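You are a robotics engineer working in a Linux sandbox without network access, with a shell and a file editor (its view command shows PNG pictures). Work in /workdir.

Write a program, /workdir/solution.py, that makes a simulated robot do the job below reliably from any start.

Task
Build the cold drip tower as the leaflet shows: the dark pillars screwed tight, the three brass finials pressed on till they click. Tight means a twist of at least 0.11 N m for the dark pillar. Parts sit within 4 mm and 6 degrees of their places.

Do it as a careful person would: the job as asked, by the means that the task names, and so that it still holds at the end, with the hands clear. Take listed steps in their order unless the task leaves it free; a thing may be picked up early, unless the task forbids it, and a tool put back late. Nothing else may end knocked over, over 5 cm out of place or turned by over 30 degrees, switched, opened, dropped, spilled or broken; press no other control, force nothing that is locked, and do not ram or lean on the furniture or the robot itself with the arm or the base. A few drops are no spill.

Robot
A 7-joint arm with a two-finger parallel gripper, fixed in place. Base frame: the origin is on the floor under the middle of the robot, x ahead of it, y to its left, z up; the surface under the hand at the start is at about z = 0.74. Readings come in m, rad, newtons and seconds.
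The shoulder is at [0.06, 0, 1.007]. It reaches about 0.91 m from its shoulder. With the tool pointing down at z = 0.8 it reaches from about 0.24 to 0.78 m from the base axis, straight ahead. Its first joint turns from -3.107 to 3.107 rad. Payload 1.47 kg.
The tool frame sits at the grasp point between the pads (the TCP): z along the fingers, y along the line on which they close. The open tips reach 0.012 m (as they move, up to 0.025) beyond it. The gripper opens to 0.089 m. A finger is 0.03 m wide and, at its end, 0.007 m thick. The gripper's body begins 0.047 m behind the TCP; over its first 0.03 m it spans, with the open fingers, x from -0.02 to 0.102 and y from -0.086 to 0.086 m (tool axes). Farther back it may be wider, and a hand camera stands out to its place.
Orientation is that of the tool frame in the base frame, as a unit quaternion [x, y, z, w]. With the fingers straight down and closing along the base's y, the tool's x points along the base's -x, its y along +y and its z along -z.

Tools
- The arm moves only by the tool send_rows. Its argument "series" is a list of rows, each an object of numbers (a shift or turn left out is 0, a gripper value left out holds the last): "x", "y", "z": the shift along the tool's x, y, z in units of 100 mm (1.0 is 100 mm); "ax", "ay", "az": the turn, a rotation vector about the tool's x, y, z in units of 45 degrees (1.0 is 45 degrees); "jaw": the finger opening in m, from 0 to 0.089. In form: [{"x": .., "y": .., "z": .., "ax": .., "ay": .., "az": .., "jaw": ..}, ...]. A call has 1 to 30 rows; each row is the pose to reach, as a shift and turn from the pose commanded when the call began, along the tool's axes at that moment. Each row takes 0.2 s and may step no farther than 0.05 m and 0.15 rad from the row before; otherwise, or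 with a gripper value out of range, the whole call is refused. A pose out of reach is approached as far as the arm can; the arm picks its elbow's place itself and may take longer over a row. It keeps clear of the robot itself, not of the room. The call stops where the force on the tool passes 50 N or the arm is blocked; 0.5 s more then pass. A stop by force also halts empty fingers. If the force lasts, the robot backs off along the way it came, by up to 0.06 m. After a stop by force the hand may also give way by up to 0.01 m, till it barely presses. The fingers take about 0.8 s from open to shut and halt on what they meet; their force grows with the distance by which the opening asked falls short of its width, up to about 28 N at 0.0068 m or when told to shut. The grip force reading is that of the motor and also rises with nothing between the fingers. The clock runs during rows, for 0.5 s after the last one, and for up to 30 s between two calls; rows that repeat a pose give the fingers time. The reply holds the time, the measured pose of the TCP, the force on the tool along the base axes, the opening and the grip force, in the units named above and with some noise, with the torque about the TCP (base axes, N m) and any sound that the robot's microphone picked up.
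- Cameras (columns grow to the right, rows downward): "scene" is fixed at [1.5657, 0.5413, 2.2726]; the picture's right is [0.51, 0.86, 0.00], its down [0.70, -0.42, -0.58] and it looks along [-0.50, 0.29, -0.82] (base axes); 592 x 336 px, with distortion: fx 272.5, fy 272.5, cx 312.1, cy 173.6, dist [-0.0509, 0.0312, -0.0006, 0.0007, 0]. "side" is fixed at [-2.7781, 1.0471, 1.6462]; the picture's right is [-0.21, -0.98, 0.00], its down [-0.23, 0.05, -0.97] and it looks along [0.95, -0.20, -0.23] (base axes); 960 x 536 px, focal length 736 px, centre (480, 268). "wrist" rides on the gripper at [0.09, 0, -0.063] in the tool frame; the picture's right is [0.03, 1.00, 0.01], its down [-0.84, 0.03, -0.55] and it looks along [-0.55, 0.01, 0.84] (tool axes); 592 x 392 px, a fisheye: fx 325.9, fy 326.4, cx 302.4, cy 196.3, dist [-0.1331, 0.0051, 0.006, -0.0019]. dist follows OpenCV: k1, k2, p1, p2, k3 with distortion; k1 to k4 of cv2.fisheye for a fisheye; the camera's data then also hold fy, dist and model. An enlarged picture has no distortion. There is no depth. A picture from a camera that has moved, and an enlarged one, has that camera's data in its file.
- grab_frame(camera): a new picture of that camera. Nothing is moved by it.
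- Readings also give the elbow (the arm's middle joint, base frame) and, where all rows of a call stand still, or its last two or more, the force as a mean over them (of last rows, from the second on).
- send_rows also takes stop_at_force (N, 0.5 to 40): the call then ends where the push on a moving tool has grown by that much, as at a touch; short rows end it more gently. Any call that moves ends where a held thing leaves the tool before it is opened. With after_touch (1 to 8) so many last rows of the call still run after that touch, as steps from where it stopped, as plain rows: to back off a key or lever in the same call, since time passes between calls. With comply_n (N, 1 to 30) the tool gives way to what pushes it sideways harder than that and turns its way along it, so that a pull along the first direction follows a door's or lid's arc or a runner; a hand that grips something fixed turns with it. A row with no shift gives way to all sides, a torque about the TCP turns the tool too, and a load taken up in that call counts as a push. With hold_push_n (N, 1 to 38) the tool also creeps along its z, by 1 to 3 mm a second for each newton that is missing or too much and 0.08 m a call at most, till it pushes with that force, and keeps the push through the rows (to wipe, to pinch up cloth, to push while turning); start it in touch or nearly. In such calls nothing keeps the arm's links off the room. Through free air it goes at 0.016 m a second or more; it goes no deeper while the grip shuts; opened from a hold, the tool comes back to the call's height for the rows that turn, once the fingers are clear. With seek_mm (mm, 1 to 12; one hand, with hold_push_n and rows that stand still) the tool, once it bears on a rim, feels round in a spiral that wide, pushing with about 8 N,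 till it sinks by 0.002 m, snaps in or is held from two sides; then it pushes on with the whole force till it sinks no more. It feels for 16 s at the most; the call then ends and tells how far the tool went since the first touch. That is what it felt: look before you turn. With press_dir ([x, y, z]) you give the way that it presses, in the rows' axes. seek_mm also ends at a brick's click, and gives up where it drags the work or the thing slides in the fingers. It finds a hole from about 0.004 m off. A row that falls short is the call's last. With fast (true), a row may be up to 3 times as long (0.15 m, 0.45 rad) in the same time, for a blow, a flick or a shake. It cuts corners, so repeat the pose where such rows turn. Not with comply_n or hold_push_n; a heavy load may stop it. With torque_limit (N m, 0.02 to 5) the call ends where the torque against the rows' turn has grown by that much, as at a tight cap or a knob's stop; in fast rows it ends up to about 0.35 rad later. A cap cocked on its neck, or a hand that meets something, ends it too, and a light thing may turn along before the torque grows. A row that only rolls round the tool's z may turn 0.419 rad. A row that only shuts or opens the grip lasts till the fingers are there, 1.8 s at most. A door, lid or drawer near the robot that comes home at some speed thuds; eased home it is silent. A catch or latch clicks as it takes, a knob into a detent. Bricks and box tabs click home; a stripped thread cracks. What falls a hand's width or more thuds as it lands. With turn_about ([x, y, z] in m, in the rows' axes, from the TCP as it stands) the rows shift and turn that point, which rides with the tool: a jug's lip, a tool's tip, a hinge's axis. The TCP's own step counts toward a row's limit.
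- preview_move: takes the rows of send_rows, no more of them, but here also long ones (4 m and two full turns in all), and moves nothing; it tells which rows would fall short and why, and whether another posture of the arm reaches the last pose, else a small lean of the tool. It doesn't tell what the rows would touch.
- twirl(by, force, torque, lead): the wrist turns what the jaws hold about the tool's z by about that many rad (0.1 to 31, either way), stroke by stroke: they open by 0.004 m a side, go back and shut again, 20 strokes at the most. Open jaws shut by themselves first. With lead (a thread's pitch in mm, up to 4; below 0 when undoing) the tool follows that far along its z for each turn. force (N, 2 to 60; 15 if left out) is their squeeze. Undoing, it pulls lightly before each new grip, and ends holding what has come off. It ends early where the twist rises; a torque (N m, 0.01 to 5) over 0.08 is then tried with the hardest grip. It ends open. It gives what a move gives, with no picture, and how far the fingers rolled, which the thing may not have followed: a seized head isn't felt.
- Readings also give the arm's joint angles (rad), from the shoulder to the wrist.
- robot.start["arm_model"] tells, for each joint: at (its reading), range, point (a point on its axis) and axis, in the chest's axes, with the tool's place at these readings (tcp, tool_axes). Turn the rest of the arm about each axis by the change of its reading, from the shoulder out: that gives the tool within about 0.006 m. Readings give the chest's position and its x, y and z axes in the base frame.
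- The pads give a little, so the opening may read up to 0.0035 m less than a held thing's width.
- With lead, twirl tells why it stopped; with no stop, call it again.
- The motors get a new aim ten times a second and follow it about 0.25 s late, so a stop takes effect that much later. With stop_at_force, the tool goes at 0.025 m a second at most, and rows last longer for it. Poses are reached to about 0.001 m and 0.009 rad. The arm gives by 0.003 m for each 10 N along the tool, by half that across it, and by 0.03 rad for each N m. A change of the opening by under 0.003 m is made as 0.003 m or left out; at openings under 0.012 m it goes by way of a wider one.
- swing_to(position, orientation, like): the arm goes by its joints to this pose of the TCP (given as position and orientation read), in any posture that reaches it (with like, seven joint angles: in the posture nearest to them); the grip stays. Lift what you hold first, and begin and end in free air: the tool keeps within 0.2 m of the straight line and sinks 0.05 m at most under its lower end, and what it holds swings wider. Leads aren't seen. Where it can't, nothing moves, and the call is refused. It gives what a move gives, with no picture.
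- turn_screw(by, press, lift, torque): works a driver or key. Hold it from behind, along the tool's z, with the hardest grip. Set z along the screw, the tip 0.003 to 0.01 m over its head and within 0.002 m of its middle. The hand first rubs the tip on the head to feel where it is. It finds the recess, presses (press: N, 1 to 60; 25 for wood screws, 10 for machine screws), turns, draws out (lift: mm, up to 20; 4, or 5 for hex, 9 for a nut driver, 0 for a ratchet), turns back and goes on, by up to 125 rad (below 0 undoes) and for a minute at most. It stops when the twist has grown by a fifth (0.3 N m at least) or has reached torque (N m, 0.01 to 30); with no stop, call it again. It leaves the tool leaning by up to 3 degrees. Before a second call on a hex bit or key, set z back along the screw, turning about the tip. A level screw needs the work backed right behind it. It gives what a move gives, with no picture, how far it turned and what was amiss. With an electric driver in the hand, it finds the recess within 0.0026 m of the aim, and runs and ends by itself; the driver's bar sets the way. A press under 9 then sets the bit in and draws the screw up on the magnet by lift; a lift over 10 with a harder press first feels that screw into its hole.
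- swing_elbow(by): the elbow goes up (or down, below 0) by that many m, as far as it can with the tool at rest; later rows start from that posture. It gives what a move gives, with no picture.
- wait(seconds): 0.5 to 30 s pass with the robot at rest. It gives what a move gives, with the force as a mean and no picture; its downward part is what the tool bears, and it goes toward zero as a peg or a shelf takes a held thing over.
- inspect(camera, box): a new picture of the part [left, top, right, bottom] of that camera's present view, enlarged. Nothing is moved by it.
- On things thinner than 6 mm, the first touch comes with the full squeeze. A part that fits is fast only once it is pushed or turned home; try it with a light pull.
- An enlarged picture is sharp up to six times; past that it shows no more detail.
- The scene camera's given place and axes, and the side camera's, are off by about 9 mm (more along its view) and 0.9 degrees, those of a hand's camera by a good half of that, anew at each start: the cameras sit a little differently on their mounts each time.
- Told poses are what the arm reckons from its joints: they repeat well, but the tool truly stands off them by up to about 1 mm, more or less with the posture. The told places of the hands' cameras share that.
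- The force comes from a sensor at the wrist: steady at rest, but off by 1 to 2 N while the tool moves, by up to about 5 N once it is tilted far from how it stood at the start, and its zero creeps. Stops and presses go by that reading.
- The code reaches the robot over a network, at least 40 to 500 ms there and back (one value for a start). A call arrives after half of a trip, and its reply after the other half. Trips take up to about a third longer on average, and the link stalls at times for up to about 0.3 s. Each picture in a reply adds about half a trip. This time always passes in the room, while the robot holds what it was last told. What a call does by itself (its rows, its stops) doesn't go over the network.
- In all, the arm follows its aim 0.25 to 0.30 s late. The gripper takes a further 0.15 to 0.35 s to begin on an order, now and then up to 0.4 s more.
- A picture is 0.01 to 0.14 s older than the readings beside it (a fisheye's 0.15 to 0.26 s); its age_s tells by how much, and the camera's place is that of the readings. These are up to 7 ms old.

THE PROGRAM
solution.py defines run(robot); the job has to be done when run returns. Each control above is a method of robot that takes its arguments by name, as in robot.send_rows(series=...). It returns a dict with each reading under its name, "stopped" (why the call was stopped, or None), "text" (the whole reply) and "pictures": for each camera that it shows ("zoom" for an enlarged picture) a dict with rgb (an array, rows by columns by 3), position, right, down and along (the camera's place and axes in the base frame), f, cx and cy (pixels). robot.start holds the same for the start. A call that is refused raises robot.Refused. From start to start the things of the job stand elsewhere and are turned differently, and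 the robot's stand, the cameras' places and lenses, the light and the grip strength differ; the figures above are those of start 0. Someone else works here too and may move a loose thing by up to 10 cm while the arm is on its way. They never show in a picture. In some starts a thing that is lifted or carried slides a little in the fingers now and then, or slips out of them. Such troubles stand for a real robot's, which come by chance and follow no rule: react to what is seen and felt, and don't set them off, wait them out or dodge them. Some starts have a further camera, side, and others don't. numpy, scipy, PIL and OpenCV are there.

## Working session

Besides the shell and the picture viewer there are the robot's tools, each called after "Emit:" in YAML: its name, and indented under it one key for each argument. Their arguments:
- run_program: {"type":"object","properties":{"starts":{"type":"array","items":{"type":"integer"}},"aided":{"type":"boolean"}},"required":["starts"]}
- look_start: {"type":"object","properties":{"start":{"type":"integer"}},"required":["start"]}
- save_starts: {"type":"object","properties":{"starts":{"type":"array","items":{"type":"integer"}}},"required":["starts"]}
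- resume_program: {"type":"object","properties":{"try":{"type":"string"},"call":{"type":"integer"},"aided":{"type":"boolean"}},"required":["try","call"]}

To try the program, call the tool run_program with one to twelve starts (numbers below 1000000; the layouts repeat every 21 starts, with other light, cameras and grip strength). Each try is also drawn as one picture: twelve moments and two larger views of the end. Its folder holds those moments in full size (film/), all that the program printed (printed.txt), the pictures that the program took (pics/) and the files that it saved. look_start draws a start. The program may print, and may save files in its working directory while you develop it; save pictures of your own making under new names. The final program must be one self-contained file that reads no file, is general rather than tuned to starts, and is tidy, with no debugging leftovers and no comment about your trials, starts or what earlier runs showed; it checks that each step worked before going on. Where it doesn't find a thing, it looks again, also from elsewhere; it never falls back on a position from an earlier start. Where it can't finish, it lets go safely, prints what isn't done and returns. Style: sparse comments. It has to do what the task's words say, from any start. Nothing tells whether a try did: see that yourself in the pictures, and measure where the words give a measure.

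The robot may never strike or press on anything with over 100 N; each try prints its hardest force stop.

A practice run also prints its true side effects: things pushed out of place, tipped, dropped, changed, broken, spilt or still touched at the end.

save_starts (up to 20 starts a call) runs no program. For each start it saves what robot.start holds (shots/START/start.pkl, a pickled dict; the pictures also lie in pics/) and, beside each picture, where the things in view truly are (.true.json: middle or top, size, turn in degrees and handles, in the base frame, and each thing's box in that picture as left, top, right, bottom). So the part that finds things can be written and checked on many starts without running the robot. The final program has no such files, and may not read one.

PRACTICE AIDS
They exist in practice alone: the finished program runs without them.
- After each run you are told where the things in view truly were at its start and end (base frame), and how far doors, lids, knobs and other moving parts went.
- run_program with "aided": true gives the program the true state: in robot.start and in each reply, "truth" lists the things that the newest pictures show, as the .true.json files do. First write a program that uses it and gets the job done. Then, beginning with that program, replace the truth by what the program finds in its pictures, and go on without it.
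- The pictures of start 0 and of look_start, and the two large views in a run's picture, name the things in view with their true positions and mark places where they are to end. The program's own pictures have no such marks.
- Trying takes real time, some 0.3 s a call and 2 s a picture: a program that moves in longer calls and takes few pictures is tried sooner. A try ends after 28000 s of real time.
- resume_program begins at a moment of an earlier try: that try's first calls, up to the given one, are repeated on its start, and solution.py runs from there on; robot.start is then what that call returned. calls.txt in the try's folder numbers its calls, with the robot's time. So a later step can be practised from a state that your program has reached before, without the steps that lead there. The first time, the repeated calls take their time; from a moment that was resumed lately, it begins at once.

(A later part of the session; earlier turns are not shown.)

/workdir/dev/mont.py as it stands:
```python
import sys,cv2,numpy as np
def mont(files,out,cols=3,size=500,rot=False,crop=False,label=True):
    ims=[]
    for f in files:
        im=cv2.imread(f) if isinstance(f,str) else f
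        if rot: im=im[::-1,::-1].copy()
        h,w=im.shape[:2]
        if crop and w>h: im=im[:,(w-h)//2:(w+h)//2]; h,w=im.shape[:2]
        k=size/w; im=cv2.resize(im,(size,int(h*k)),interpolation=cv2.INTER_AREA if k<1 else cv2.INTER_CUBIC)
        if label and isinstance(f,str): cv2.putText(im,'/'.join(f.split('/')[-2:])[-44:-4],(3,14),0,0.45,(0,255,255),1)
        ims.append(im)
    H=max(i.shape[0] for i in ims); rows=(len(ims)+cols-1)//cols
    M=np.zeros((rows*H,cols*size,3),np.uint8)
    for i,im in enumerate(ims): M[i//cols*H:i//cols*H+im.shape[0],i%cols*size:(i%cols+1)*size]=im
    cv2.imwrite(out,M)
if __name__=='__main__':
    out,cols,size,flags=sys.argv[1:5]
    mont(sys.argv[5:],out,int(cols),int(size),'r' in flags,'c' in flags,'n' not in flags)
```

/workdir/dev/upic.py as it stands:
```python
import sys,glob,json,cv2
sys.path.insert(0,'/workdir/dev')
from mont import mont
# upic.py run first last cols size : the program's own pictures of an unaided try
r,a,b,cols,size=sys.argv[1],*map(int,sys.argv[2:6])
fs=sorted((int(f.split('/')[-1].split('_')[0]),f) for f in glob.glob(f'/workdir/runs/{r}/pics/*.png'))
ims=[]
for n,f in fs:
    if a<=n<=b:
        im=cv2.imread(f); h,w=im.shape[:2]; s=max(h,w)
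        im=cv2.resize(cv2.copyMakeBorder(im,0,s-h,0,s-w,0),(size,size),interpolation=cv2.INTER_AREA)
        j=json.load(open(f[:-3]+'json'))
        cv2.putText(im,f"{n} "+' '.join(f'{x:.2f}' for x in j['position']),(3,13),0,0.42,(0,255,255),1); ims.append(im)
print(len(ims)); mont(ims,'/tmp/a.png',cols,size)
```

View /tmp/a.png

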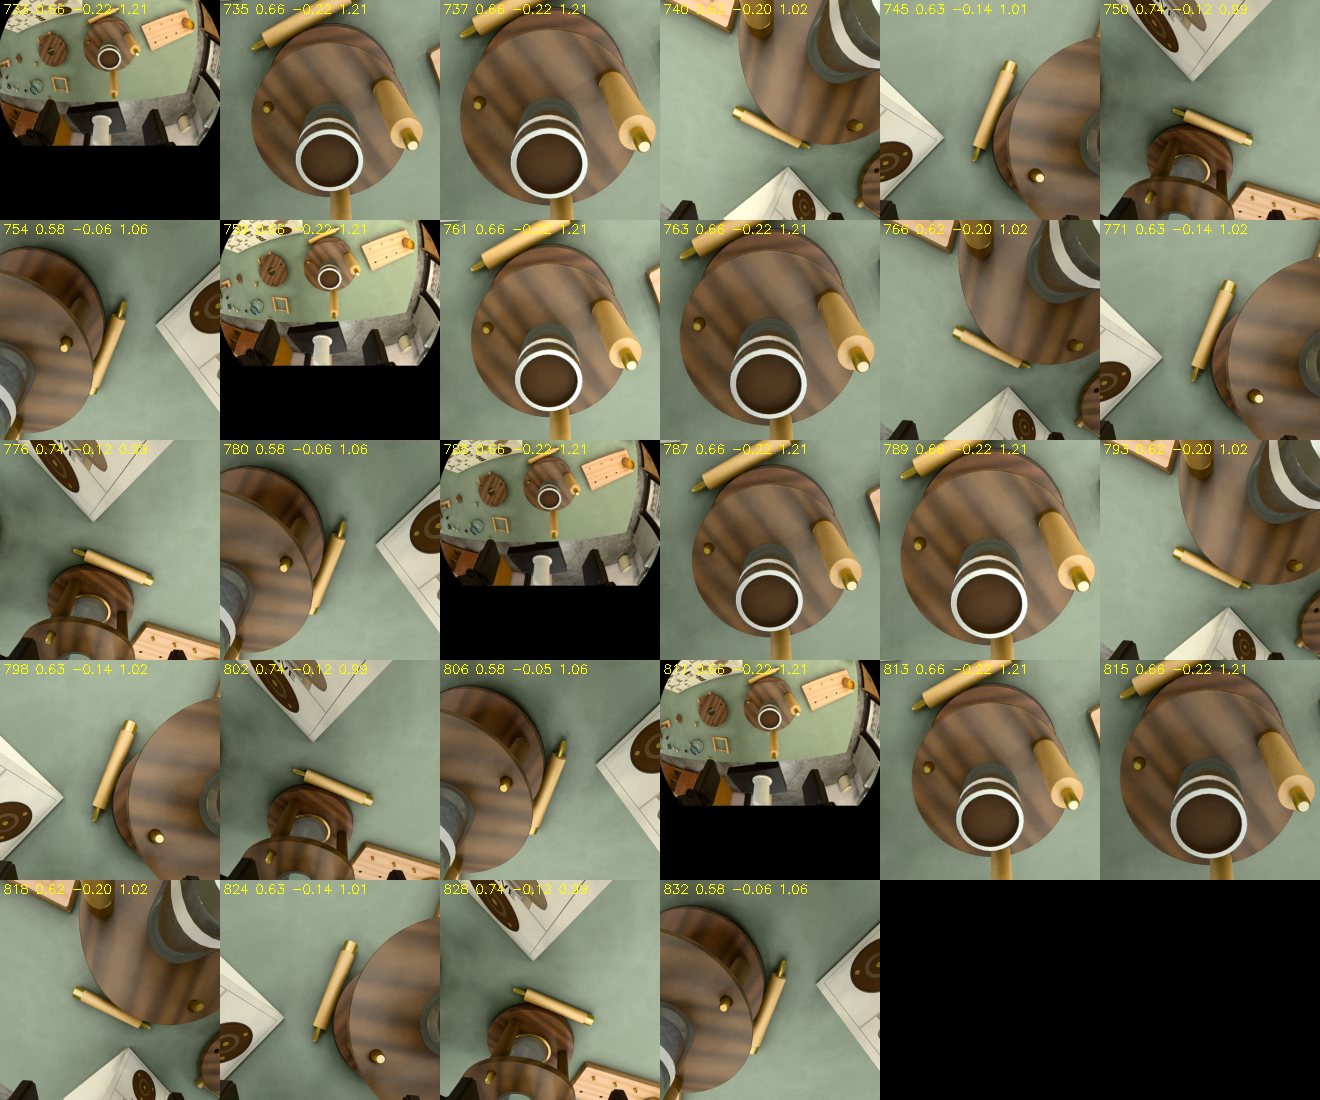

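```bash
cd /workdir && python3 dev/upic.py 055_start133 560 682 6 220; sed -n '520,640p' runs/055_start133/calls.txt | awk '{printf "%s:%s:%s  ", $1,$2,$4}'
```

```text
28
520:1127.8:send_rows  521:1131.7:send_rows  522:1133.3:send_rows  523:1135.5:send_rows  524:1139.6:send_rows  525:1140.6:send_rows  526:1140.9:inspect  527:1142.7:send_rows  528:1142.9:inspect  529:1145.8:send_rows  530:1147.0:send_rows  531:1148.2:send_rows  532:1149.4:send_rows  533:1152.5:send_rows  534:1154.0:send_rows  535:1155.5:send_rows  536:1156.8:send_rows  537:1158.8:send_rows  538:1159.9:swing_to  539:1160.9:send_rows  540:1161.1:inspect  541:1163.0:swing_to  542:1164.4:send_rows  543:1165.4:send_rows  544:1165.7:inspect  545:1168.0:send_rows  546:1169.0:swing_to  547:1171.7:send_rows  548:1175.5:send_rows  549:1177.3:send_rows  550:1179.7:send_rows  551:1183.9:send_rows  552:1185.1:send_rows  553:1186.7:send_rows  554:1188.4:send_rows  555:1189.8:send_rows  556:1191.8:send_rows  557:1193.4:swing_to  558:1194.4:send_rows  559:1194.7:grab_frame  560:1196.1:send_rows  561:1196.4:inspect  562:1197.7:send_rows  563:1197.9:inspect  564:1199.9:swing_to  565:1201.6:swing_to  566:1202.6:send_rows  567:1202.9:grab_frame  568:1205.3:swing_to  569:1207.0:send_rows  570:1207.3:grab_frame  571:1209.7:swing_to  572:1211.6:send_rows  573:1212.1:grab_frame  574:1213.8:swing_to  575:1214.9:send_rows  576:1215.2:grab_frame  577:1217.0:swing_to  578:1218.0:send_rows  579:1218.2:grab_frame  580:1241.6:swing_to  581:1243.8:swing_to  582:1244.8:send_rows  583:1245.1:inspect  584:1247.6:swing_to  585:1248.6:send_rows  586:1248.9:inspect  587:1252.2:swing_to  588:1253.2:send_rows  589:1253.5:inspect  590:1256.0:swing_to  591:1257.0:send_rows  592:1257.3:inspect  593:1273.5:swing_to  594:1274.5:send_rows  595:1274.8:inspect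  596:1276.7:swing_to  597:1278.5:swing_to  598:1280.0:send_rows  599:1281.0:send_rows  600:1281.2:inspect  601:1282.9:send_rows  602:1286.3:swing_to  603:1287.5:send_rows  604:1288.6:send_rows  605:1288.8:inspect  606:1290.1:send_rows  607:1292.8:swing_to  608:1293.8:send_rows  609:1294.2:inspect  610:1310.5:swing_to  611:1311.5:send_rows  612:1311.8:inspect  613:1313.8:swing_to  614:1315.5:swing_to  615:1316.9:send_rows  616:1317.9:send_rows  617:1318.2:inspect  618:1320.0:send_rows  619:1323.3:swing_to  620:1324.3:send_rows  621:1324.6:inspect  622:1326.0:send_rows  623:1328.8:swing_to  624:1329.8:send_rows  625:1330.0:inspect  626:1341.1:send_rows  627:1342.7:send_rows  628:1346.3:swing_to  629:1347.3:send_rows  630:1347.6:grab_frame  631:1348.9:send_rows  632:1349.2:inspect  633:1350.5:send_rows  634:1350.8:inspect  635:1355.1:swing_to  636:1356.2:send_rows  637:1356.5:inspect  638:1358.5:swing_to  639:1360.2:swing_to  640:1361.7:send_rows  
```

View /tmp/a.png

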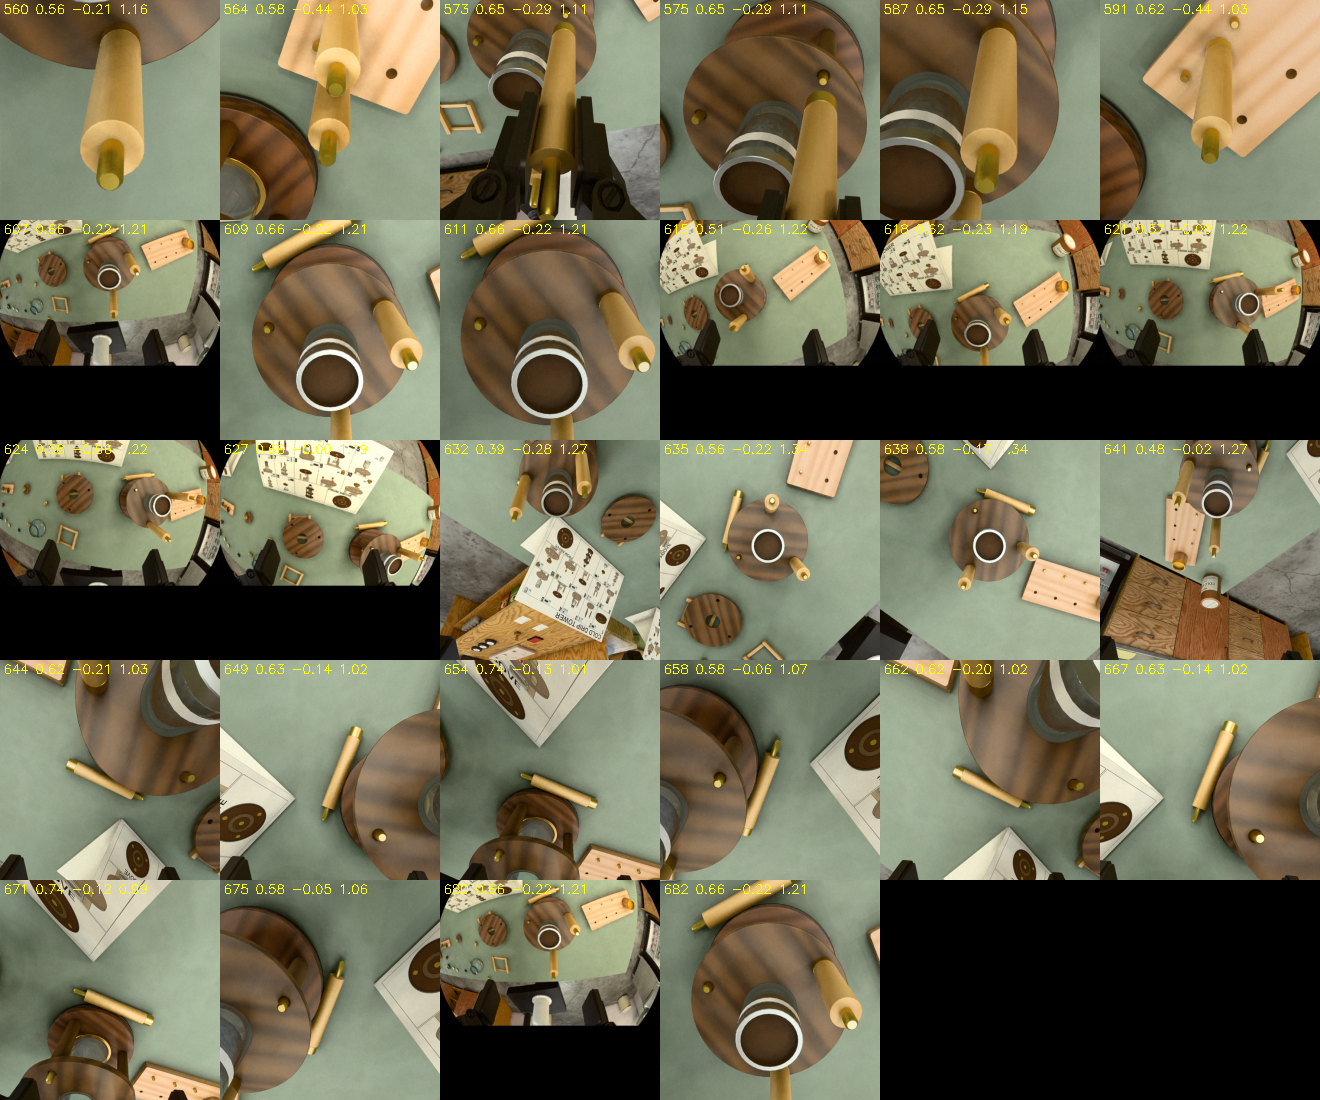

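```bash
cd /workdir && wc -l src/*.py && cat src/60_build.py | sed -n 1,480p
```

```text
   123 src/10_geometry.py
   171 src/15_parts.py
   337 src/20_view.py
   112 src/30_arm.py
   269 src/40_hand.py
   407 src/50_eye.py
   522 src/60_build.py
  1941 total
# ---------------------------------------------------------------- building

SPINS = np.arange(36) * np.pi / 18
LEANS = (0, 0.15, -0.15, 0.3, -0.3, 0.45, -0.45, 0.6, 0.8, 1.0, 1.25)
TIGHT = 0.15                   # the twist, in N m, to which a pillar is screwed
DRIFT = 0.5 * MM               # how far the hand strays outwards as it sinks


@dataclass(eq=False)
class Seat:
    """Where a part belongs: in line with these parts of the tower, with its foot at this height of the first."""
    kind: Kind
    on: list
    height: float
    hole: int = None

    def target(self):
        first = self.on[0]
        if self.hole is not None:
            return Part(self.kind, first.size, first.pillar_places(self.height)[self.hole])
        studs = np.array([part.top for part in self.on])
        middle = studs.mean(0)
        spin = np.angle(np.exp(3j * bearing(studs - middle)).sum()) / 3
        return Part(self.kind, first.size, at_height(middle, first.at(self.height)[2]), turn(spin * UP))

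    def holds(self, part):
        off = part.middle - self.target().middle
        return norm(off[:2]) < 3.5 * MM and abs(off[2]) < (3 + self.kind.proud) * MM and part.tilt < 0.08


def pose_for(part, held, spin=0.0):
    """The pose of the tool that has the held part where this one is."""
    axes = part.axes @ turn(spin * UP) @ held.axes.T
    return part.foot - axes @ held.foot, axes


def level_spins(part, held):
    """The spins about the part's axis at which the fingers close on a level line."""
    if not part.lying or abs(held.axis[1]) > 0.9:
        return SPINS
    return bearing(np.cross(part.axis, UP) @ part.axes) - bearing(held.axes[1]) + np.array([0, np.pi])


def grips(part):
    """Ways to hold the part as it lies, the best first: their costs, the part in the tool frame, and its width."""
    shelf, found = part.kind is SHELF, []
    tilts = (part.tilt, -part.tilt) if part.lying and not shelf else (np.pi * round(part.tilt / np.pi),)
    points = np.array([(x, 0, -depth) for x in np.arange(-12.5, 13, 2.5) * (not shelf) for depth in range(4, 15)]) * MM
    corners = np.array([-EX, EX]) * 15 * MM - points[:, None]
    for (rank, (width, height, floor)), lean, tilt in itertools.product(enumerate(part.kind.holds), LEANS, tilts):
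        width, pitch = width * part.size, wrap(lean + tilt)
        axes = tool_axes(0.0, pitch).T
        past_floor = (floor - height) * part.size - (corners @ axes[:, 2]).min(1)
        past_bottom = part.bottom + 1.5 * MM - part.at(height)[2] - (corners @ tool_axes(0.0, lean)[2]).min(1)
        excess = np.maximum(np.maximum(past_floor, past_bottom), 0)
        flaws = (0.03 * points[:, 2] + 0.04 * np.abs(points[:, 0]) + 0.3 * excess) / MM
        cost = 0.8 * rank + 3 * abs(lean) + 0.3 * (lean < 0) + 2 * max(-pitch - 0.45, 0) + 0.3 * flaws.min()
        for side in (-1, 1) if shelf else (0,):
            point = points[flaws.argmin()] + [0, side * (part.radius - width / 2), fingertip(width)]
            found.append((cost, part.placed(point - height * part.size * axes[:, 2], axes), width))
    if part.kind is FINIAL and part.lying:
        length = FINIAL.height * part.size
        found.append((4, part.pointed((fingertip(length) - part.radius + 3 * MM) * UP, EY), length))
    return sorted(found, key=lambda grip: grip[0])


class Builder:
    def __init__(self, robot):
        self.robot, self.room = robot, Room()
        self.hand = Hand(robot, self.room)
        self.eye = Eye(self.hand)
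        self.origin = None         # the held part as it lay
        self.missing = None        # a part that is no longer where it was
        self.goal = self.hand.aim  # the pose that the hand last made for
        self.failed = []           # the goals at which the present step went wrong
        self.rolled = 0.0          # how far the present pillar is screwed in

    def best_pose(self, part, held, width, spins, origin=None, rise=0.07):
        """The cost and pose of the tool that suit best to hold the part in its place, or None."""
        hand, others, options = self.hand, self.room.cylinders(without=origin or part), []
        opened = hand_balls(width + 0.011 * (width > 0))
        balls, poses = np.vstack([opened, hand_balls(width)]), [pose_for(part, held, spin) for spin in spins]
        leans = np.array([angle_between(pose[1][:, 2], -UP) for pose in poses])
        for pose, lean in zip(poses, leans - leans.min()):
            if clearance(carried(balls, pose), others) > -MM:
                room = np.array([clearance(carried(balls, shifted(pose, lift * UP)), others[1:]) for lift in (0, 0.015)])
                doubt = sum(np.exp(-norm(place - pose[0]) / 0.02) * (axes[:, 1] @ pose[1][:, 1]) ** 8 for place, axes in self.failed)
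                options.append((0.15 * hand.arm.attitude(pose)[0] ** 2 + np.exp(-room / (6 * MM)).sum() + 3 * lean + doubt, pose))
        for cost, pose in sorted(options, key=lambda option: option[0]):
            passing = np.vstack([carried(opened, shifted(pose, lift * UP)) for lift in np.arange(0, 0.15, 0.01)])
            hindered = clearance(passing, others) < -MM or part.kind is not SHELF and clearance(passing, part.cylinders()) < -2 * MM
            joints = None if hindered else hand.posture(pose, others)
            approaches = hand.approaches(shifted(pose, rise * UP), joints, np.vstack([balls, held.balls()]), others)
            if joints is not None and next(approaches, None) is not None:
                return cost + abs(joints[2]), pose
        return None

    def seat_pose(self, target, held, width, origin=None):
        spins = THIRDS if target.kind is SHELF else level_spins(target, held)
        return self.best_pose(target, held, width, spins, origin)

    def plan_grip(self, part, target=None):
        """The best pose of the tool and width to take the part such that it can be brought to the target, or None."""
        least, best = np.inf, None
        for cost, held, width in grips(part):
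            spins = SPINS if part.kind is SHELF else level_spins(part, held)
            blind = target and self.eye.lens.origin @ held.axis < 0 and len(self.failed) < 4
            taking = cost < least and not blind and self.best_pose(part, held, width, spins)
            putting = taking and (self.seat_pose(target, part.seen_from(taking[1]), width, part) if target else taking)
            if putting and cost + taking[0] + putting[0] < least:
                least, best = cost + taking[0] + putting[0], (taking[1], width)
        return best

    def hover(self, pose, least, opening=None):
        """Goes to the lowest free pose at least so far above this one, or else as high as the arm reaches."""
        self.goal, seed = pose, self.hand.posture(pose, self.room.cylinders())
        for rise in np.r_[least + np.arange(0, 0.3, 0.01), np.arange(least, 0, -0.01)]:
            if self.hand.fits(shifted(pose, rise * UP), opening, seed):
                return self.hand.travel(shifted(pose, rise * UP), opening, seed)
        raise Trouble("there is no room for the hand")

    def look_down_on(self, part, pose):
        self.hover(pose, part.top[2] - pose[0][2] + (0.13 if part.kind is SHELF else 0.07), OPEN)

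    def locate(self, part, target):
        """Goes over a loose part for this target and sees just where it lies."""
        doubted = self.failed and norm(self.failed[-1][0] - part.middle) < 0.06
        for _ in range(4):
            plan = not doubted and (self.plan_grip(part, target) or self.plan_grip(part))
            if plan:
                self.look_down_on(part, plan[0])
            confirmed = plan and self.eye.confirm(part)
            seen = confirmed or self.eye.examine(part)
            if not seen:
                self.disown(part)
                raise Trouble(f"there is no {part.kind.name} where one seemed to be")
            moved = norm(seen.foot - part.foot)
            part.update(seen)
            if moved < 6 * MM or not confirmed:
                break

    def disown(self, part):
        self.room.loose.remove(part)
        self.eye.rejected.append(part)
        self.missing = part

    def grasp(self, part, pose, width):
        """Closes the fingers on the part; gives the way back out."""
        hand, balls = self.hand, part.balls()
        above = part.axis if part.tilt < 0.3 or part.kind is SHELF else UP
        rise = ((balls[:, :3] - pose[0]) @ above + balls[:, 3]).max() + fingertip(width) + 7 * MM
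        roomy = clearance(carried(hand_balls(width + 0.016), pose), self.room.cylinders(without=part)[1:]) > 2 * MM
        self.hover(pose, np.clip(hand.aim[0][2] - pose[0][2], rise, rise + 0.12), width + (0.016 if roomy else 0.009))
        hand.settle(shifted(pose, rise * above))
        if hand.feel(-rise * above) and (hand.pose[0] - pose[0]) @ above > 2.5 * MM:
            raise Trouble(f"a finger met something on the way to the {part.kind.name}")
        hand.grip(0)
        if not -5 * MM < hand.opening - width < 2 * MM:
            hand.grip(max(width, hand.opening) + 0.016)
            raise Trouble(f"the fingers did not close on the {part.kind.name}")
        hand.clamp = hand.opening
        return above

    def pick(self, part, target, aside=False):
        """Lifts the part; where that grip will not bring it to the target, it is laid down elsewhere."""
        hand, direct = self.hand, not aside and self.plan_grip(part, target)
        plan = direct or self.plan_grip(part)
        if not plan:
            (self.draw_out if aside else self.make_room)(part)
            raise Trouble(f"the {part.kind.name} cannot be gripped where it is")
        above = self.grasp(part, *plan)
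        hand.held, self.origin = part.seen_from(plan[0]), part
        self.room.loose.remove(part)
        if hand.feel(0.03 * above, 8, 5 * MM):
            hand.line(plan[0])
            self.room.loose.append(part)
            self.release()
            self.disown(part)
            raise Trouble(f"what looked like the {part.kind.name} does not come up")
        if not direct:
            self.lay_down(self.better_place(target) or part)
            raise Trouble(f"the {part.kind.name} had to be laid anew")

    def free_spots(self, part):
        """Spots amid the kit with room for the part and for the hand, the best first."""
        room = self.room
        taken = np.vstack([room.cylinders(without=part)[1:]] + [home.cylinders() for home in room.homes if home.kind.rest])
        spots = np.array([at_height((a.middle + b.middle) / 2, room.table) for a, b in itertools.combinations(room.homes, 2)])
        free = gaps(np.c_[spots + 0.02 * UP, np.full(len(spots), max(part.radius, norm(part.top - part.middle)))], taken)
        forearms = spots + np.linspace(0, 0.5, 6)[:, None, None] * (self.hand.arm.shoulder - spots)
        merits = 8 * np.minimum(free, 0.05) + 3 * norm((forearms - room.plate.foot)[..., :2]).min(0, initial=0.25)
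        merits -= norm(spots - part.middle) + 2 * np.abs(self.hand.arm.reach(spots) - 0.48)
        return [spots[index] for index in np.argsort(-merits) if free[index] > 0.01]

    def overshadowed(self, part):
        """Whether the finished tower would keep the arm from the part, or nearly so."""
        room, base = self.room, self.room.tower[0]
        with room.supposing([Part(TOWER, base.size, base.foot)]):
            pose, _ = self.plan_grip(part) or (None, None)
            return not pose or angle_between(pose[1][:, 2], -UP) + abs(self.hand.posture(pose, room.cylinders())[2]) >= 0.7

    def neighbours(self, part):
        """The parts that lie on the bare table next to this one, the nearest first."""
        others = [other for other in self.room.loose if other is not part and not other.kind.rest]
        others.sort(key=lambda other: norm(other.middle - part.middle))
        return [other for other in others if norm(other.middle - part.middle) < 0.18]

    def blocks(self, blocker, part):
        """Whether it is this one alone that keeps the hand from the part."""
        others = [other for other in self.room.loose if other is not blocker]
        with self.room.supposing(others + [blocker]):
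            if self.plan_grip(part):
                return False
        with self.room.supposing(others):
            return bool(self.plan_grip(part))

    def make_room(self, part):
        """Sets a neighbour aside that keeps the hand from the part, or else draws the part into the open."""
        for other in self.neighbours(part):
            if len(self.failed) < 7 and self.blocks(other, part) and self.plan_grip(other):
                self.locate(other, None)
                return self.pick(other, None, aside=True)
        self.draw_out(part)

    def plan_stroke(self, part):
        """The pose and the shift with which the shut fingers draw the part into the open, from behind it or on it."""
        hand, others, body, fingers = self.hand, self.room.cylinders(without=part), part.balls(), hand_balls(0)
        lengths, ways = (0, 0.01, 0.03, 0.05), []
        for way in (unit(at_height(spot - part.middle, 0)) for spot in self.free_spots(part)):
            now, *later = (clearance(body + np.r_[length * way, 0], others[1:]) for length in lengths)
            if min(later) > min(now, 0) - 3 * MM and all(way @ other < 0.95 for other in ways):
                ways.append(way)
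        for share, lean, way in itertools.product((1, 0.6, 0.3, 0), (0, 0.3, -0.3, 0.6, 0.9), ways[:5]):
            point = part.middle - share * (((part.middle - body[:, :3]) @ way + body[:, 3]).max() + 0.018) * way
            under = body[norm((body[:, :3] - point)[:, :2]) < body[:, 3] + 8 * MM]
            point[2] = (under[:, 2] + under[:, 3]).max(initial=max(part.bottom, self.room.table)) + 0.015 * abs(lean) + 2 * MM
            tools = sorted((tool_axes(spin, lean) for spin in SPINS[::2]), key=lambda axes: -abs(axes[:, 1] @ way))
            for pose in ((point - fingertip(0) * axes[:, 2], axes) for axes in tools):
                stroke = [shifted(pose, length * way) for length in lengths]
                clear = all(clearance(carried(fingers, step), others) > 0 for step in stroke)
                joints = hand.posture(pose, others) if clear else None
                if (joints is not None and hand.posture(stroke[-1], others, joints) is not None
                        and next(hand.approaches(pose, joints, fingers, others), None) is not None):
                    return pose, lengths[-1] * way
        return None

    def draw_out(self, part):
        if stroke := self.plan_stroke(part):
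            hand, (pose, shift) = self.hand, stroke
            self.hover(pose, 0.02, 0)
            hand.feel(pose[0] - hand.aim[0] - 5 * MM * UP, 2, 2 * MM)
            hand.feel(shift, 8)
            part.foot = part.foot + 0.6 * at_height(hand.pose[0] - pose[0], 0)
            hand.line(shifted(hand.aim, 0.02 * UP), 0.01)

    def better_place(self, target):
        """The held part as it can be laid on a free spot for another grip that brings it to the target, or None."""
        hand, part = self.hand, self.origin
        axes = [UP] * (part.kind not in (DARK, PALE, CUP))
        axes += list(np.sin(part.kind.on_side) * spokes(8) + np.cos(part.kind.on_side) * UP) * (part.kind is not SHELF)
        for axis, spot in itertools.product(axes, self.free_spots(part)[:4]):
            laid = part.resting(spot, axis)
            if (self.seat_pose(laid, hand.held, hand.clamp) and not self.overshadowed(laid) and self.plan_grip(laid, target)
                    and not any(self.blocks(laid, other) for other in self.neighbours(laid))):
                return laid
        return None

    def lay_down(self, part):
        """Lays the held part down in this place, or else on a free spot just as it hangs in the fingers."""
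        hand = self.hand
        hanging = [part.resting(spot, tool_axes(hand.arm.azimuth(spot)) @ hand.held.axis) for spot in self.free_spots(part)]
        part = next((place for place in [part] + hanging if self.seat_pose(place, hand.held, hand.clamp)), part)
        self.bring(part)
        self.lower(part)
        self.room.loose.insert(0, part.placed(part.foot, hand.load[0].axes))
        self.release()

    def bring(self, target):
        """Carries the held part over its place and sees how it sits in the fingers by now."""
        plan = self.seat_pose(target, self.hand.held, self.hand.clamp)
        if not plan:
            raise Trouble(f"the place of the {target.kind.name} is out of reach")
        self.hover(plan[1], target.entry + 0.04)
        self.eye.measure_held()

    def aligned(self, target):
        """The pose next to the present one that has the held part at the target."""
        now = self.hand.load[0]
        spin = bearing(turn_onto(now.axis, target.axis) @ now.axes[:, 0] @ target.axes)
        return pose_for(target, self.hand.held, spin - wrap(spin, THIRDS[1]) * (target.kind is SHELF))

    def lower(self, target):
        """Lowers the held part until it is felt to sit; where it lands on a rim, it is tried a little aside."""
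        hand, entry, seated = self.hand, target.entry, target.kind.proud * target.size + 2 * MM
        drift = DRIFT * heading(hand.arm.azimuth(target.foot))
        for offset in np.vstack([np.zeros(3), 1.2 * MM * spokes(4), 2.4 * MM * spokes(7), 3.7 * MM * spokes(10)]):
            pose = self.aligned(target)
            hand.settle(shifted(pose, offset - drift + (entry + 4 * MM) * UP), hand.held.foot)
            start = hand.aim
            for force in (4, 8, 14, 20):
                touched = hand.feel((pose[0][2] - hand.pose[0][2] - (5 + 0.4 * force) * MM) * UP, force, 2 * MM)
                short = hand.pose[0][2] - pose[0][2]
                if touched and (short < seated or force > 4 and short < min(seated + 3 * MM, entry - 3 * MM)):
                    return
                if short > entry - 2 * MM:
                    break
            self.eye.measure_held()
            if touched and abs(hand.load[0].foot[2] - target.foot[2]) < seated:
                return
            hand.line(shifted(start, 0.01 * UP), 8 * MM)
            if not touched:
                break
        raise Trouble(f"the {target.kind.name} does not go into its place")

    def release(self):
        hand = self.hand
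        hand.held = None
        hand.grip(max(hand.opening, hand.clamp + 0.012))
        hand.line(shifted(hand.aim, 0.02 * UP), 0.01)

    def put(self, seat):
        """Sets the held part into its seat and adds it to the tower; the fingers stay round it."""
        hand, eye, support = self.hand, self.eye, seat.on[0]
        if not seat.holds(hand.load[0]):
            self.bring(seat.target())
            if seat.kind is not SHELF and not eye.track() and not self.failed:
                raise Trouble("the tower is not where it was")
            if support.kind in (TUBE, GLOBE) and (seen := eye.measure(support)) and norm(seen.foot - support.foot) < 3 * MM:
                support.update(seen)
        hand.sounds, self.rolled = "", 0.0
        if not seat.holds(hand.load[0]):
            self.lower(seat.target())
        self.add(hand.load[0], seat)
        hand.held = None

    def add(self, part, seat):
        foot = at_height(part.foot, seat.target().foot[2])
        self.room.tower.append(part.placed(foot, turn_onto(part.axis, UP) @ part.axes))

    def secure(self, seat):
        """Fastens the newest part of the tower as its kind needs, lets go, and checks it."""
        part = self.room.tower[-1]
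        if part.kind is DARK:
            self.screw(part)
        self.release()
        if not (self.press(part) if part.kind is FINIAL else self.seen_seated(part, seat)):
            self.room.loose.insert(0, self.room.tower.pop())
            raise Trouble(f"the {part.kind.name} is not in its place")

    def seen_seated(self, part, seat):
        eye = self.eye
        with contextlib.suppress(Trouble):
            self.look_down_on(part, self.hand.aim)
        for roll in (None, 1.2, -1.2, 0):
            if roll is None or any(eye.go(eye.viewpoint(part.top, 0.22, roll, lean)) for lean in (0, 0.3, 0.6, 0.9, 1.2)):
                if (seen := eye.measure(part)) and seat.holds(seen):
                    part.update(seen)
                    return True
        return False

    def screw(self, pillar):
        """Screws a dark pillar in, held from straight above; one that binds early is backed out again."""
        hand, (_, held, width) = self.hand, grips(pillar)[0]
        if norm(pillar.seen_from(hand.pose).foot - held.foot) > 0.015 or angle_between(hand.pose[1][:, 2], -UP) > 0.025:
            self.release()
            plan = self.best_pose(pillar, held, width, SPINS)
            if not plan:
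                raise Trouble("a dark pillar cannot be reached from above")
            self.grasp(pillar.placed(pillar.at(4)), shifted(plan[1], 4 * pillar.size * UP), width)
        for _ in range(3):
            hand.note(self.robot.twirl(by=22, force=15, torque=TIGHT, lead=1.25))
            self.rolled += abs(hand.reading["fingers rolled"])
            if "torque" in str(hand.reading["stopped"]):
                if self.rolled > 8:
                    return
                hand.note(self.robot.twirl(by=-self.rolled - 1, force=25, lead=-1.25))
                self.rolled = 0.0
        self.room.loose.insert(0, self.room.tower.pop())
        raise Trouble("a dark pillar does not come tight")

    def press(self, finial):
        """Presses a finial home with the side of the shut fingers until it is heard to snap."""
        hand, axes = self.hand, tool_axes(0.0, np.pi / 2).T
        under = finial.placed(np.array([-15, 0, 12]) * MM - FINIAL.height * finial.size * axes[:, 2], axes)
        plan = self.best_pose(finial, under, 0, SPINS, rise=0.02)
        if not plan:
            raise Trouble("a finial cannot be reached to press it")
        self.hover(plan[1], 0.025, 0)
        hand.grip(0)
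        hand.settle(shifted(plan[1], 8 * MM * UP))
        touched = hand.feel(-16 * MM * UP, step=2 * MM)
        for force in (12, 20, 28, 38, 38):
            if touched and not hand.snapped:
                hand.follow([hand.aim] * 6, hold_push_n=force, press_dir=(-UP @ hand.aim[1]).tolist())
        hand.line(shifted(hand.aim, 0.04 * UP), 8 * MM)
        hand.aim = hand.pose
        if touched and not hand.snapped:
            raise Trouble("a finial does not click")
        return touched

    def check_studs(self, seat):
        """Measures the pillars that are to carry a shelf, looking in between two of them."""
        eye, target = self.eye, seat.target()
        roll = wrap(bearing(target.axes[:, 0]) + np.pi - self.hand.arm.azimuth(target.foot), THIRDS[1])
        if any(eye.go(eye.viewpoint(target.foot, 0.23, roll, lean)) for lean in (0, 0.2, 0.4)):
            for pillar in seat.on:
                seen = eye.measure(pillar, tilt=0.015 if pillar.kind is PALE else 0.002)
                if seen and seen.score > 0.7:
                    pillar.update(seen)

    def still_holding(self):
        hand = self.hand
        if hand.held:
            hand.clamp = 0
            hand.grip(0)
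            hand.clamp = hand.opening
            if hand.opening < 4 * MM:
                self.missing, hand.held = hand.load[0], None
        return bool(hand.held)

    def recover(self, seat):
        """After a trouble: looks at the tower and for what is missing; a held part is laid down now and then."""
        if self.still_holding():
            self.eye.measure_held()
            if seat.holds(self.hand.load[0]):
                return
            if self.origin.kind is not seat.kind or len(self.failed) % 3 == 0:
                self.lay_down(self.better_place(seat.target()) or self.origin)
        else:
            self.release()
        self.eye.check_tower()
        if self.missing:
            self.eye.seek(self.missing)
            self.missing = None

    def clear_the_way(self, urgent):
        """Moves a part aside that would come to be out of reach behind the tower."""
        for part in self.room.loose:
            if part.kind in (FINIAL, GLOBE, COVER) and self.overshadowed(part) and (urgent or self.plan_grip(part)):
                target = Part(part.kind, part.size, self.room.tower[0].at(290))
                self.locate(part, target)
                self.pick(part, target, aside=True)

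    def fetch(self, seat):
        """Takes a part for the seat into the fingers, unless it is found sitting there."""
        if seat.kind in (DARK, PALE) and seat.hole == 0 and len(self.failed) < 5:
            self.clear_the_way(urgent=seat.kind is PALE)
        if seat.kind is SHELF:
            self.check_studs(seat)
        if self.failed:
            self.room.loose = sorted(self.room.loose, key=lambda part: part.kind is seat.kind and not self.plan_grip(part))
        part = self.eye.find(seat.kind)
        self.locate(part, seat.target())
        if seat.holds(part):
            self.room.loose.remove(part)
            self.add(part, seat)
        else:
            self.pick(part, seat.target())

    def install(self, seat):
        step, self.failed, self.hand.sounds = len(self.room.tower), [], ""
        while True:
            try:
                if self.failed:
                    self.recover(seat)
                if len(self.room.tower) == step and not self.hand.held:
                    self.fetch(seat)
                if self.hand.held:
                    self.put(seat)
                return self.secure(seat)
            except (Trouble, self.robot.Refused) as trouble:
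                self.failed.append(self.goal)
                if len(self.failed) > 13:
                    del self.room.tower[step:]
                    raise Stuck(trouble) from trouble

    def seats(self):
        """The steps of the leaflet that are still to do."""
        def placed(kind):
            return [part for part in self.room.tower if part.kind is kind]
```

```bash
cd /workdir && cat dev/t119.py; cat dev/rp.py; sed -n 480,522p src/60_build.py; cat src/15_parts.py
```

```text
exec(open('/workdir/dev/rp.py').read())
import json,time
def setup(mid,globe=None):
    b=builder('051_start119',14); room=b.room
    room.loose=[p for p in room.loose if p.kind is not FINIAL]
    part=Part(FINIAL,room.tower[0].size,np.zeros(3)).resting(at_height(np.array(mid+[0]),room.table),unit(np.array([-.4,.9,.09])))
    room.loose.insert(0,part); return b,part
def load(b,n):
    j=json.load(open(f'/workdir/runs/050_start119/pics/{n}_zoom.json')); j['rgb']=cv2.imread(f'/workdir/runs/050_start119/pics/{n}_zoom.png')[...,::-1].copy()
    return View(j,b.eye.mount)
_r=refine
def refine(*a,**k):
    s=_r(*a,**k); print('    fit',round(float(a[0].score),2),round(float(s.score),2),_f(s.middle,1e3,0),int(np.degrees(s.tilt)),'other',B.eye.is_other(s,P)); return s
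if __name__=='__main__':
  for ns,mid in (((628,631,634,637),[.70,.34]),((662,665,668,671),[.67,.33]),((697,700,703,706),[.66,.33]),((735,738,741,744),[.655,.345])):
    B,P=b,part=setup(mid); views=[load(b,n) for n in ns]
    b.eye.go=lambda pose:bool(views); b.eye.zoom=lambda *a:views.pop(0); r=b.eye.examine(part)
    print(ns,r and (round(float(r.score),2),_f(r.middle,1e3,0),_f(r.axis,1,2),'reach',b.hand.arm.reach(r.middle),'racks',len(b.room.racks)))
    if r:
        part.update(r); g=b.plan_grip(part); print('  grip',bool(g)); s=b.plan_stroke(part); print('  stroke',s and (_f(s[0][0]),_f(s[0][1][:,2],1,2),_f(s[1])))
        b.room.loose=[p for p in b.room.loose if p.kind is not GLOBE]; g=b.plan_grip(part); print('  grip without globe',g and _f(g[0][1][:,2],1,2))
        b.room.fixtures=[]; g=b.plan_grip(part); print('  and without fixtures',g and _f(g[0][1][:,2],1,2))
exec(open('/workdir/dev/off.py').read())
_U=lambda t:t and Part(KINDS[t[0]],*t[1:]); _say=print
_f = lambda v, k=1e3, n=1: str(np.round(np.asarray(v, float) * k, n).tolist()).replace(' ', '')
def rdir(run): return sorted(glob.glob(f'/workdir/runs/{run}')+glob.glob(f'/workdir/runs/{run}_*'))[0]
def builder(run,st,stations=False):
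    class R: start=pickle.load(open(rdir(run)+'/start.pkl','rb'))
    if isinstance(st,int): st=pickle.load(open(rdir(run)+f'/state{st}.pkl','rb'))
    b=Builder(R); room,eye,hand=b.room,b.eye,b.hand
    room.table, room.fixtures, room.loose, room.tower = st['table'], st['fixtures'], [_U(p) for p in st['loose']], [_U(p) for p in st['tower']]
    eye.mount, eye.neutral, hand.held, hand.aim = st['mount'], st['neutral'], _U(st['held']), st['aim']; eye.lens.remount(eye.mount); hand.pose=hand.aim
    room.homes=[_U(p) for p in st.get('homes',[])]
    for pose,name in st.get('stations',[]) if stations else []:
        p=pickle.load(open(rdir(run)+'/'+name,'rb')); p['rgb']=cv2.imdecode(p['rgb'],1); hand.pose,hand.opening=p['pose'],p['jaw']; eye.stations.append((pose,eye.view(p))); hand.pose=hand.aim
    return b
def replay(run,n):
    p=pickle.load(open(rdir(run)+f'/p{n:04d}.pkl','rb')); p['rgb']=cv2.imdecode(p['rgb'],1); b=builder(run,p['state'])
    b.hand.pose,b.hand.opening,b.hand.joints=p['pose'],p['jaw'],p['q']; b.v=b.eye.view(p); b.eye.zoom=lambda *a,**k:b.v; b.eye.frame=lambda:b.v
    return b
            return [part for part in self.room.tower if part.kind is kind]

        base, lower, upper = placed(BASE), placed(SHELF)[:1], placed(SHELF)[1:]
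        steps = [(DARK, base, 18, hole) for hole in range(3)]
        steps += [(CARAFE, base, 28), (SHELF, placed(DARK), 118), (TUBE, lower, -2), (BASKET, placed(TUBE) + base, 25)]
        steps += [(PALE, lower, 10, hole) for hole in range(3)] + [(SHELF, placed(PALE), 130)]
        steps += [(FINIAL, upper, 10, hole) for hole in range(3)]
        steps += [(CUP, upper, -24), (GLOBE, placed(CUP) + base, 37), (COVER, placed(GLOBE) + base, 95)]
        return [Seat(*step) for step in steps[len(self.room.tower[1:]):]]

    def build(self):
        for _ in range(3):
            with contextlib.suppress(Trouble):
                self.eye.survey()
                break
        else:
            raise Stuck("the base is not seen well enough")
        while seats := self.seats():
            self.install(seats[0])

    def stand_clear(self):
        """Sets down whatever is still held and takes the hand away."""
        hand, regardless = self.hand, contextlib.suppress(Trouble, self.robot.Refused)
        with regardless:
            if self.still_holding():
                self.lay_down(self.origin)
        with regardless:
            if self.still_holding():
                hand.feel((self.room.table - hand.pose[0][2]) * UP)
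                self.release()
        with regardless:
            azimuth = hand.arm.azimuth(hand.pose[0]) + 0.5
            self.hover((hand.arm.place(azimuth, 0.45, self.room.table), tool_axes(azimuth)), 0.45, OPEN)


def run(robot):
    builder = Builder(robot)
    try:
        builder.build()
        print("The tower is built.")
    except Stuck as reason:
        print(f"Stopped: {reason}. Not done: {', '.join(seat.kind.name for seat in builder.seats())}.")
    builder.stand_clear()
# ---------------------------------------------------------------- the kit
# Measures are millimetres of a kit with its pillars 66 mm from the middle; the scale is measured.

PITCH_RADIUS = 66
THIRDS = np.arange(3) * 2 * np.pi / 3


@dataclass(eq=False)
class Kind:
    """A part that is round about its axis; heights count from its lowest point."""
    name: str
    stack: list                                  # cylinders (radius, top), from the bottom up
    rings: list                                  # edges (radius, height, degrees seen to each side)
    flanks: list = field(default_factory=list)   # outlines of cylinders (radius, bottom, top)
    domes: list = field(default_factory=list)    # outlines of balls (radius, height, from and to degrees)
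    holes: list = field(default_factory=list)    # edges (radius, height) of the three pillar holes
    tints: list = field(default_factory=list)    # (radius, height, whether the colour there is warm)
    count: int = 1
    rest: float = 0                              # its height over the table in the kit
    on_side: float = np.pi / 2                   # its tilt when it lies on its side
    holds: list = field(default_factory=list)    # where to grip it (width, height, lowest height for the fingers)
    entry: float = 0                             # how far it slides into its seat
    proud: float = 0                             # how much of that is left to screwing or pressing

    @property
    def height(self):
        return self.stack[-1][1]

    @property
    def radius(self):
        return max(radius for radius, _ in self.stack)


BASE = Kind("tower base", [(89, 28), (42, 35)], [(87.4, 28, 180), (41.7, 35, 180), (37.1, 35, 180)],
            holes=[(4.2, 28), (7.15, 28)], tints=[(20, 28, True), (80, 28, True)])
TOWER = Kind("tower", [(92, 320)], [])
INSERT = Kind("insert", [(7.15, 0)], [(4.2, 0, 180), (7.15, 0, 180)])
STUD = Kind("stud", [(4, 11)], [(4.3, 0, 90), (3.5, 11, 180)], [(3.9, 2, 9)])
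DARK = Kind("dark pillar", [(4, 10), (10.5, 118), (4, 141)], [(10.4, 11, 80), (10.3, 118, 150), (3.1, 141, 180)],
            [(10.4, 14, 116), (3.9, 122, 138)], tints=[(0, 60, True), (0, 85, True), (0, 110, True)],
            count=3, rest=10, holds=[(21, 104, 80), (21, 70, 45), (21, 35, 14)], entry=10, proud=5)
PALE = Kind("pale pillar", [(10.5, 130), (4, 150)], [(10.5, 1.6, 80), (10.5, 15.6, 80), (10.4, 130, 150), (2.9, 151, 180)],
            [(10.5, 4, 128), (3.9, 134, 148)], tints=[(0, 70, True), (0, 100, True), (0, 125, True)],
            count=3, rest=20, holds=[(21, 116, 90), (21, 75, 50), (21, 35, 10)], entry=13)
CARAFE = Kind("glass carafe", [(36, 50), (31, 62), (25, 70), (22.4, 92)],
              [(22.4, 70, 180), (22.4, 85.8, 180), (36, 4.5, 80)], [(36.1, 5, 40), (22.4, 73, 83)],
              tints=[(22.4, 78, True), (22, 10, False)], holds=[(44.8, 84, 73), (72, 25, 8)], entry=7)
SHELF = Kind("round shelf", [(82, 10)], [(81.4, 9.7, 180), (21.2, 10, 180)], holes=[(4.8, 10)],
             tints=[(35, 10, True), (74, 10, True)], count=2, rest=15, holds=[(67, 7, 1.5)], entry=23)
TUBE = Kind("glass tube", [(19.5, 12), (28, 85)], [(28.2, 66, 180), (28.2, 76.2, 180)], [(28.1, 15, 84)],
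            tints=[(28.3, 71, False), (0, 40, False), (0, 64, False)], holds=[(56, 72, 50), (56, 36, 16)], entry=12)
BASKET = Kind("coffee basket", [(23.5, 60), (28, 70)], [(27.9, 69.7, 180), (23.8, 70, 180), (22.8, 0, 80)],
              [(23.2, 4, 45)], tints=[(8, 66, True), (36, 70, False)],
              on_side=1.5, holds=[(56, 67, 60.5), (46.5, 28, 8)], entry=60)
CUP = Kind("brass drip cup", [(3, 7), (6, 23), (20, 32), (25, 49)],
           [(25.1, 49, 180), (21.4, 49, 180), (25.1, 32, 180), (20.1, 24.5, 180)], [(25.3, 34, 48), (20.1, 25, 31), (6, 8, 20)],
           tints=[(12, 45, True), (23, 49, True)], rest=24, on_side=1.0, holds=[(50, 43, 35)], entry=12)
GLOBE = Kind("glass globe", [(19.8, 12), (28, 19), (37, 29), (44.5, 68), (39, 77), (33, 85), (27.4, 103)],
             [(27.3, 86, 180), (27.3, 99, 180)], [(27.3, 88, 97), (19.6, 3, 12)], [(44.4, 50, 60, 180)],
             tints=[(27.4, 92, False), (20, 50, False)], holds=[(54.4, 96, 86), (39.6, 5, -30)], entry=12)
COVER = Kind("globe cover", [(23, 8), (29, 13), (10, 33)], [(23, 0, 180), (28.9, 13, 180), (9.6, 31.4, 180)],
             [(9.7, 23, 31)], tints=[(21, 13, True), (39, 13, False)],
             on_side=2.3, holds=[(19.5, 27, 15.5), (58, 11, 3)], entry=8)
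FINIAL = Kind("brass finial", [(8.5, 11), (9.3, 24)], [(8.2, 0, 70)], [(8.45, 1, 10)], [(9.35, 15.4, 0, 110)],
              tints=[(0, 5, True), (0, 17, True)], count=3, on_side=1.5, holds=[(19, 15.4, 5)], entry=10, proud=3)
KIT = [SHELF, BASKET, COVER, GLOBE, CARAFE, TUBE, DARK, CUP, PALE, FINIAL]
GLASS = [CARAFE, TUBE, GLOBE]
BAND_SHOWN = 0.6                                 # the share of a band round a glass that shows its colour


@dataclass(eq=False)
class Part:
    """A part in its place; or, with arrays of feet and axes, a crowd of places that it may have."""
    kind: Kind
    size: float                # metres for each millimetre of its kind
    foot: np.ndarray
    axes: np.ndarray = field(default_factory=lambda: np.eye(3))
    score: float = 0.0

    def __getitem__(self, index):
        return self.placed(self.foot[index], self.axes[index] if self.axes.ndim == 3 else self.axes)

    @property
    def axis(self):
        return self.axes[..., 2]

    @property
    def middle(self):
        return self.at(self.kind.height / 2)

    @property
    def top(self):
        return self.at(self.kind.height)

    @property
    def radius(self):
        return self.kind.radius * self.size

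    @property
    def entry(self):
        return self.kind.entry * self.size

    @property
    def tilt(self):
        return angle_between(self.axis, UP)

    @property
    def lying(self):
        return np.sin(self.tilt) > 0.3

    @property
    def bottom(self):
        """The height of its lowest point."""
        heights = [0] + [top for _, top in self.kind.stack]
        return np.min([self.at(height)[..., 2] - radius * self.size * np.sin(self.tilt)
                       for k, (radius, _) in enumerate(self.kind.stack) for height in heights[k:k + 2]], 0)

    def at(self, height):
        return self.foot + height * self.size * self.axis

    def pillar_places(self, height):
        return self.at(height) + PITCH_RADIUS * self.size * heading(THIRDS) @ self.axes.T

    def cylinders(self):
        bottoms = [0] + [top for _, top in self.kind.stack]
        return np.array([np.r_[self.at(bottom), self.axis, (top - bottom) * self.size, radius * self.size]
                         for bottom, (radius, top) in zip(bottoms, self.kind.stack)])

    def balls(self):
        balls = []
        for cylinder in self.cylinders():
            length, radius = cylinder[6:]
            thick = radius if radius < 12 * MM else min(8 * MM, length / 2)
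            ring = (radius - thick) * spokes(int((radius - thick) / (3 * MM)) + 1, self.axis)
            for height in np.linspace(thick, length - thick, int(length / (18 * MM)) + 1):
                balls += [np.r_[point, thick] for point in cylinder[:3] + height * self.axis + ring]
        return np.array(balls)

    def placed(self, foot, axes=None, score=0.0):
        return Part(self.kind, self.size, foot, self.axes if axes is None else axes, score)

    def pointed(self, middle, axis):
        side = unit(np.cross(axis, [0.6, 0.8, 0.01]))
        return self.placed(middle - self.kind.height / 2 * self.size * axis, np.stack([side, np.cross(axis, side), axis], -1))

    def resting(self, spot, axis):
        """Along this axis, with its middle over the spot and its lowest point level with it."""
        part = self.pointed(spot, axis)
        return part.placed(part.foot + (spot[..., 2] - part.bottom)[..., None] * UP)

    def flipped(self, height):
        """The other way up, with its point at this height staying in place."""
        return self.placed(self.at(2 * height), self.axes * [1, -1, -1], self.score)

    def nudged(self, change):
        """Shifted and turned about its middle."""
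        spin = turn(change[3:])
        return self.placed(self.middle + change[:3] + spin @ (self.foot - self.middle), spin @ self.axes)

    def carried(self, pose):
        """From the tool frame into the base frame."""
        return self.placed(pose[0] + pose[1] @ self.foot, pose[1] @ self.axes)

    def seen_from(self, pose):
        """From the base frame into the tool frame."""
        return self.placed((self.foot - pose[0]) @ pose[1], pose[1].T @ self.axes, self.score)

    def update(self, seen):
        self.foot, self.axes, self.score = seen.foot, seen.axes, seen.score
```

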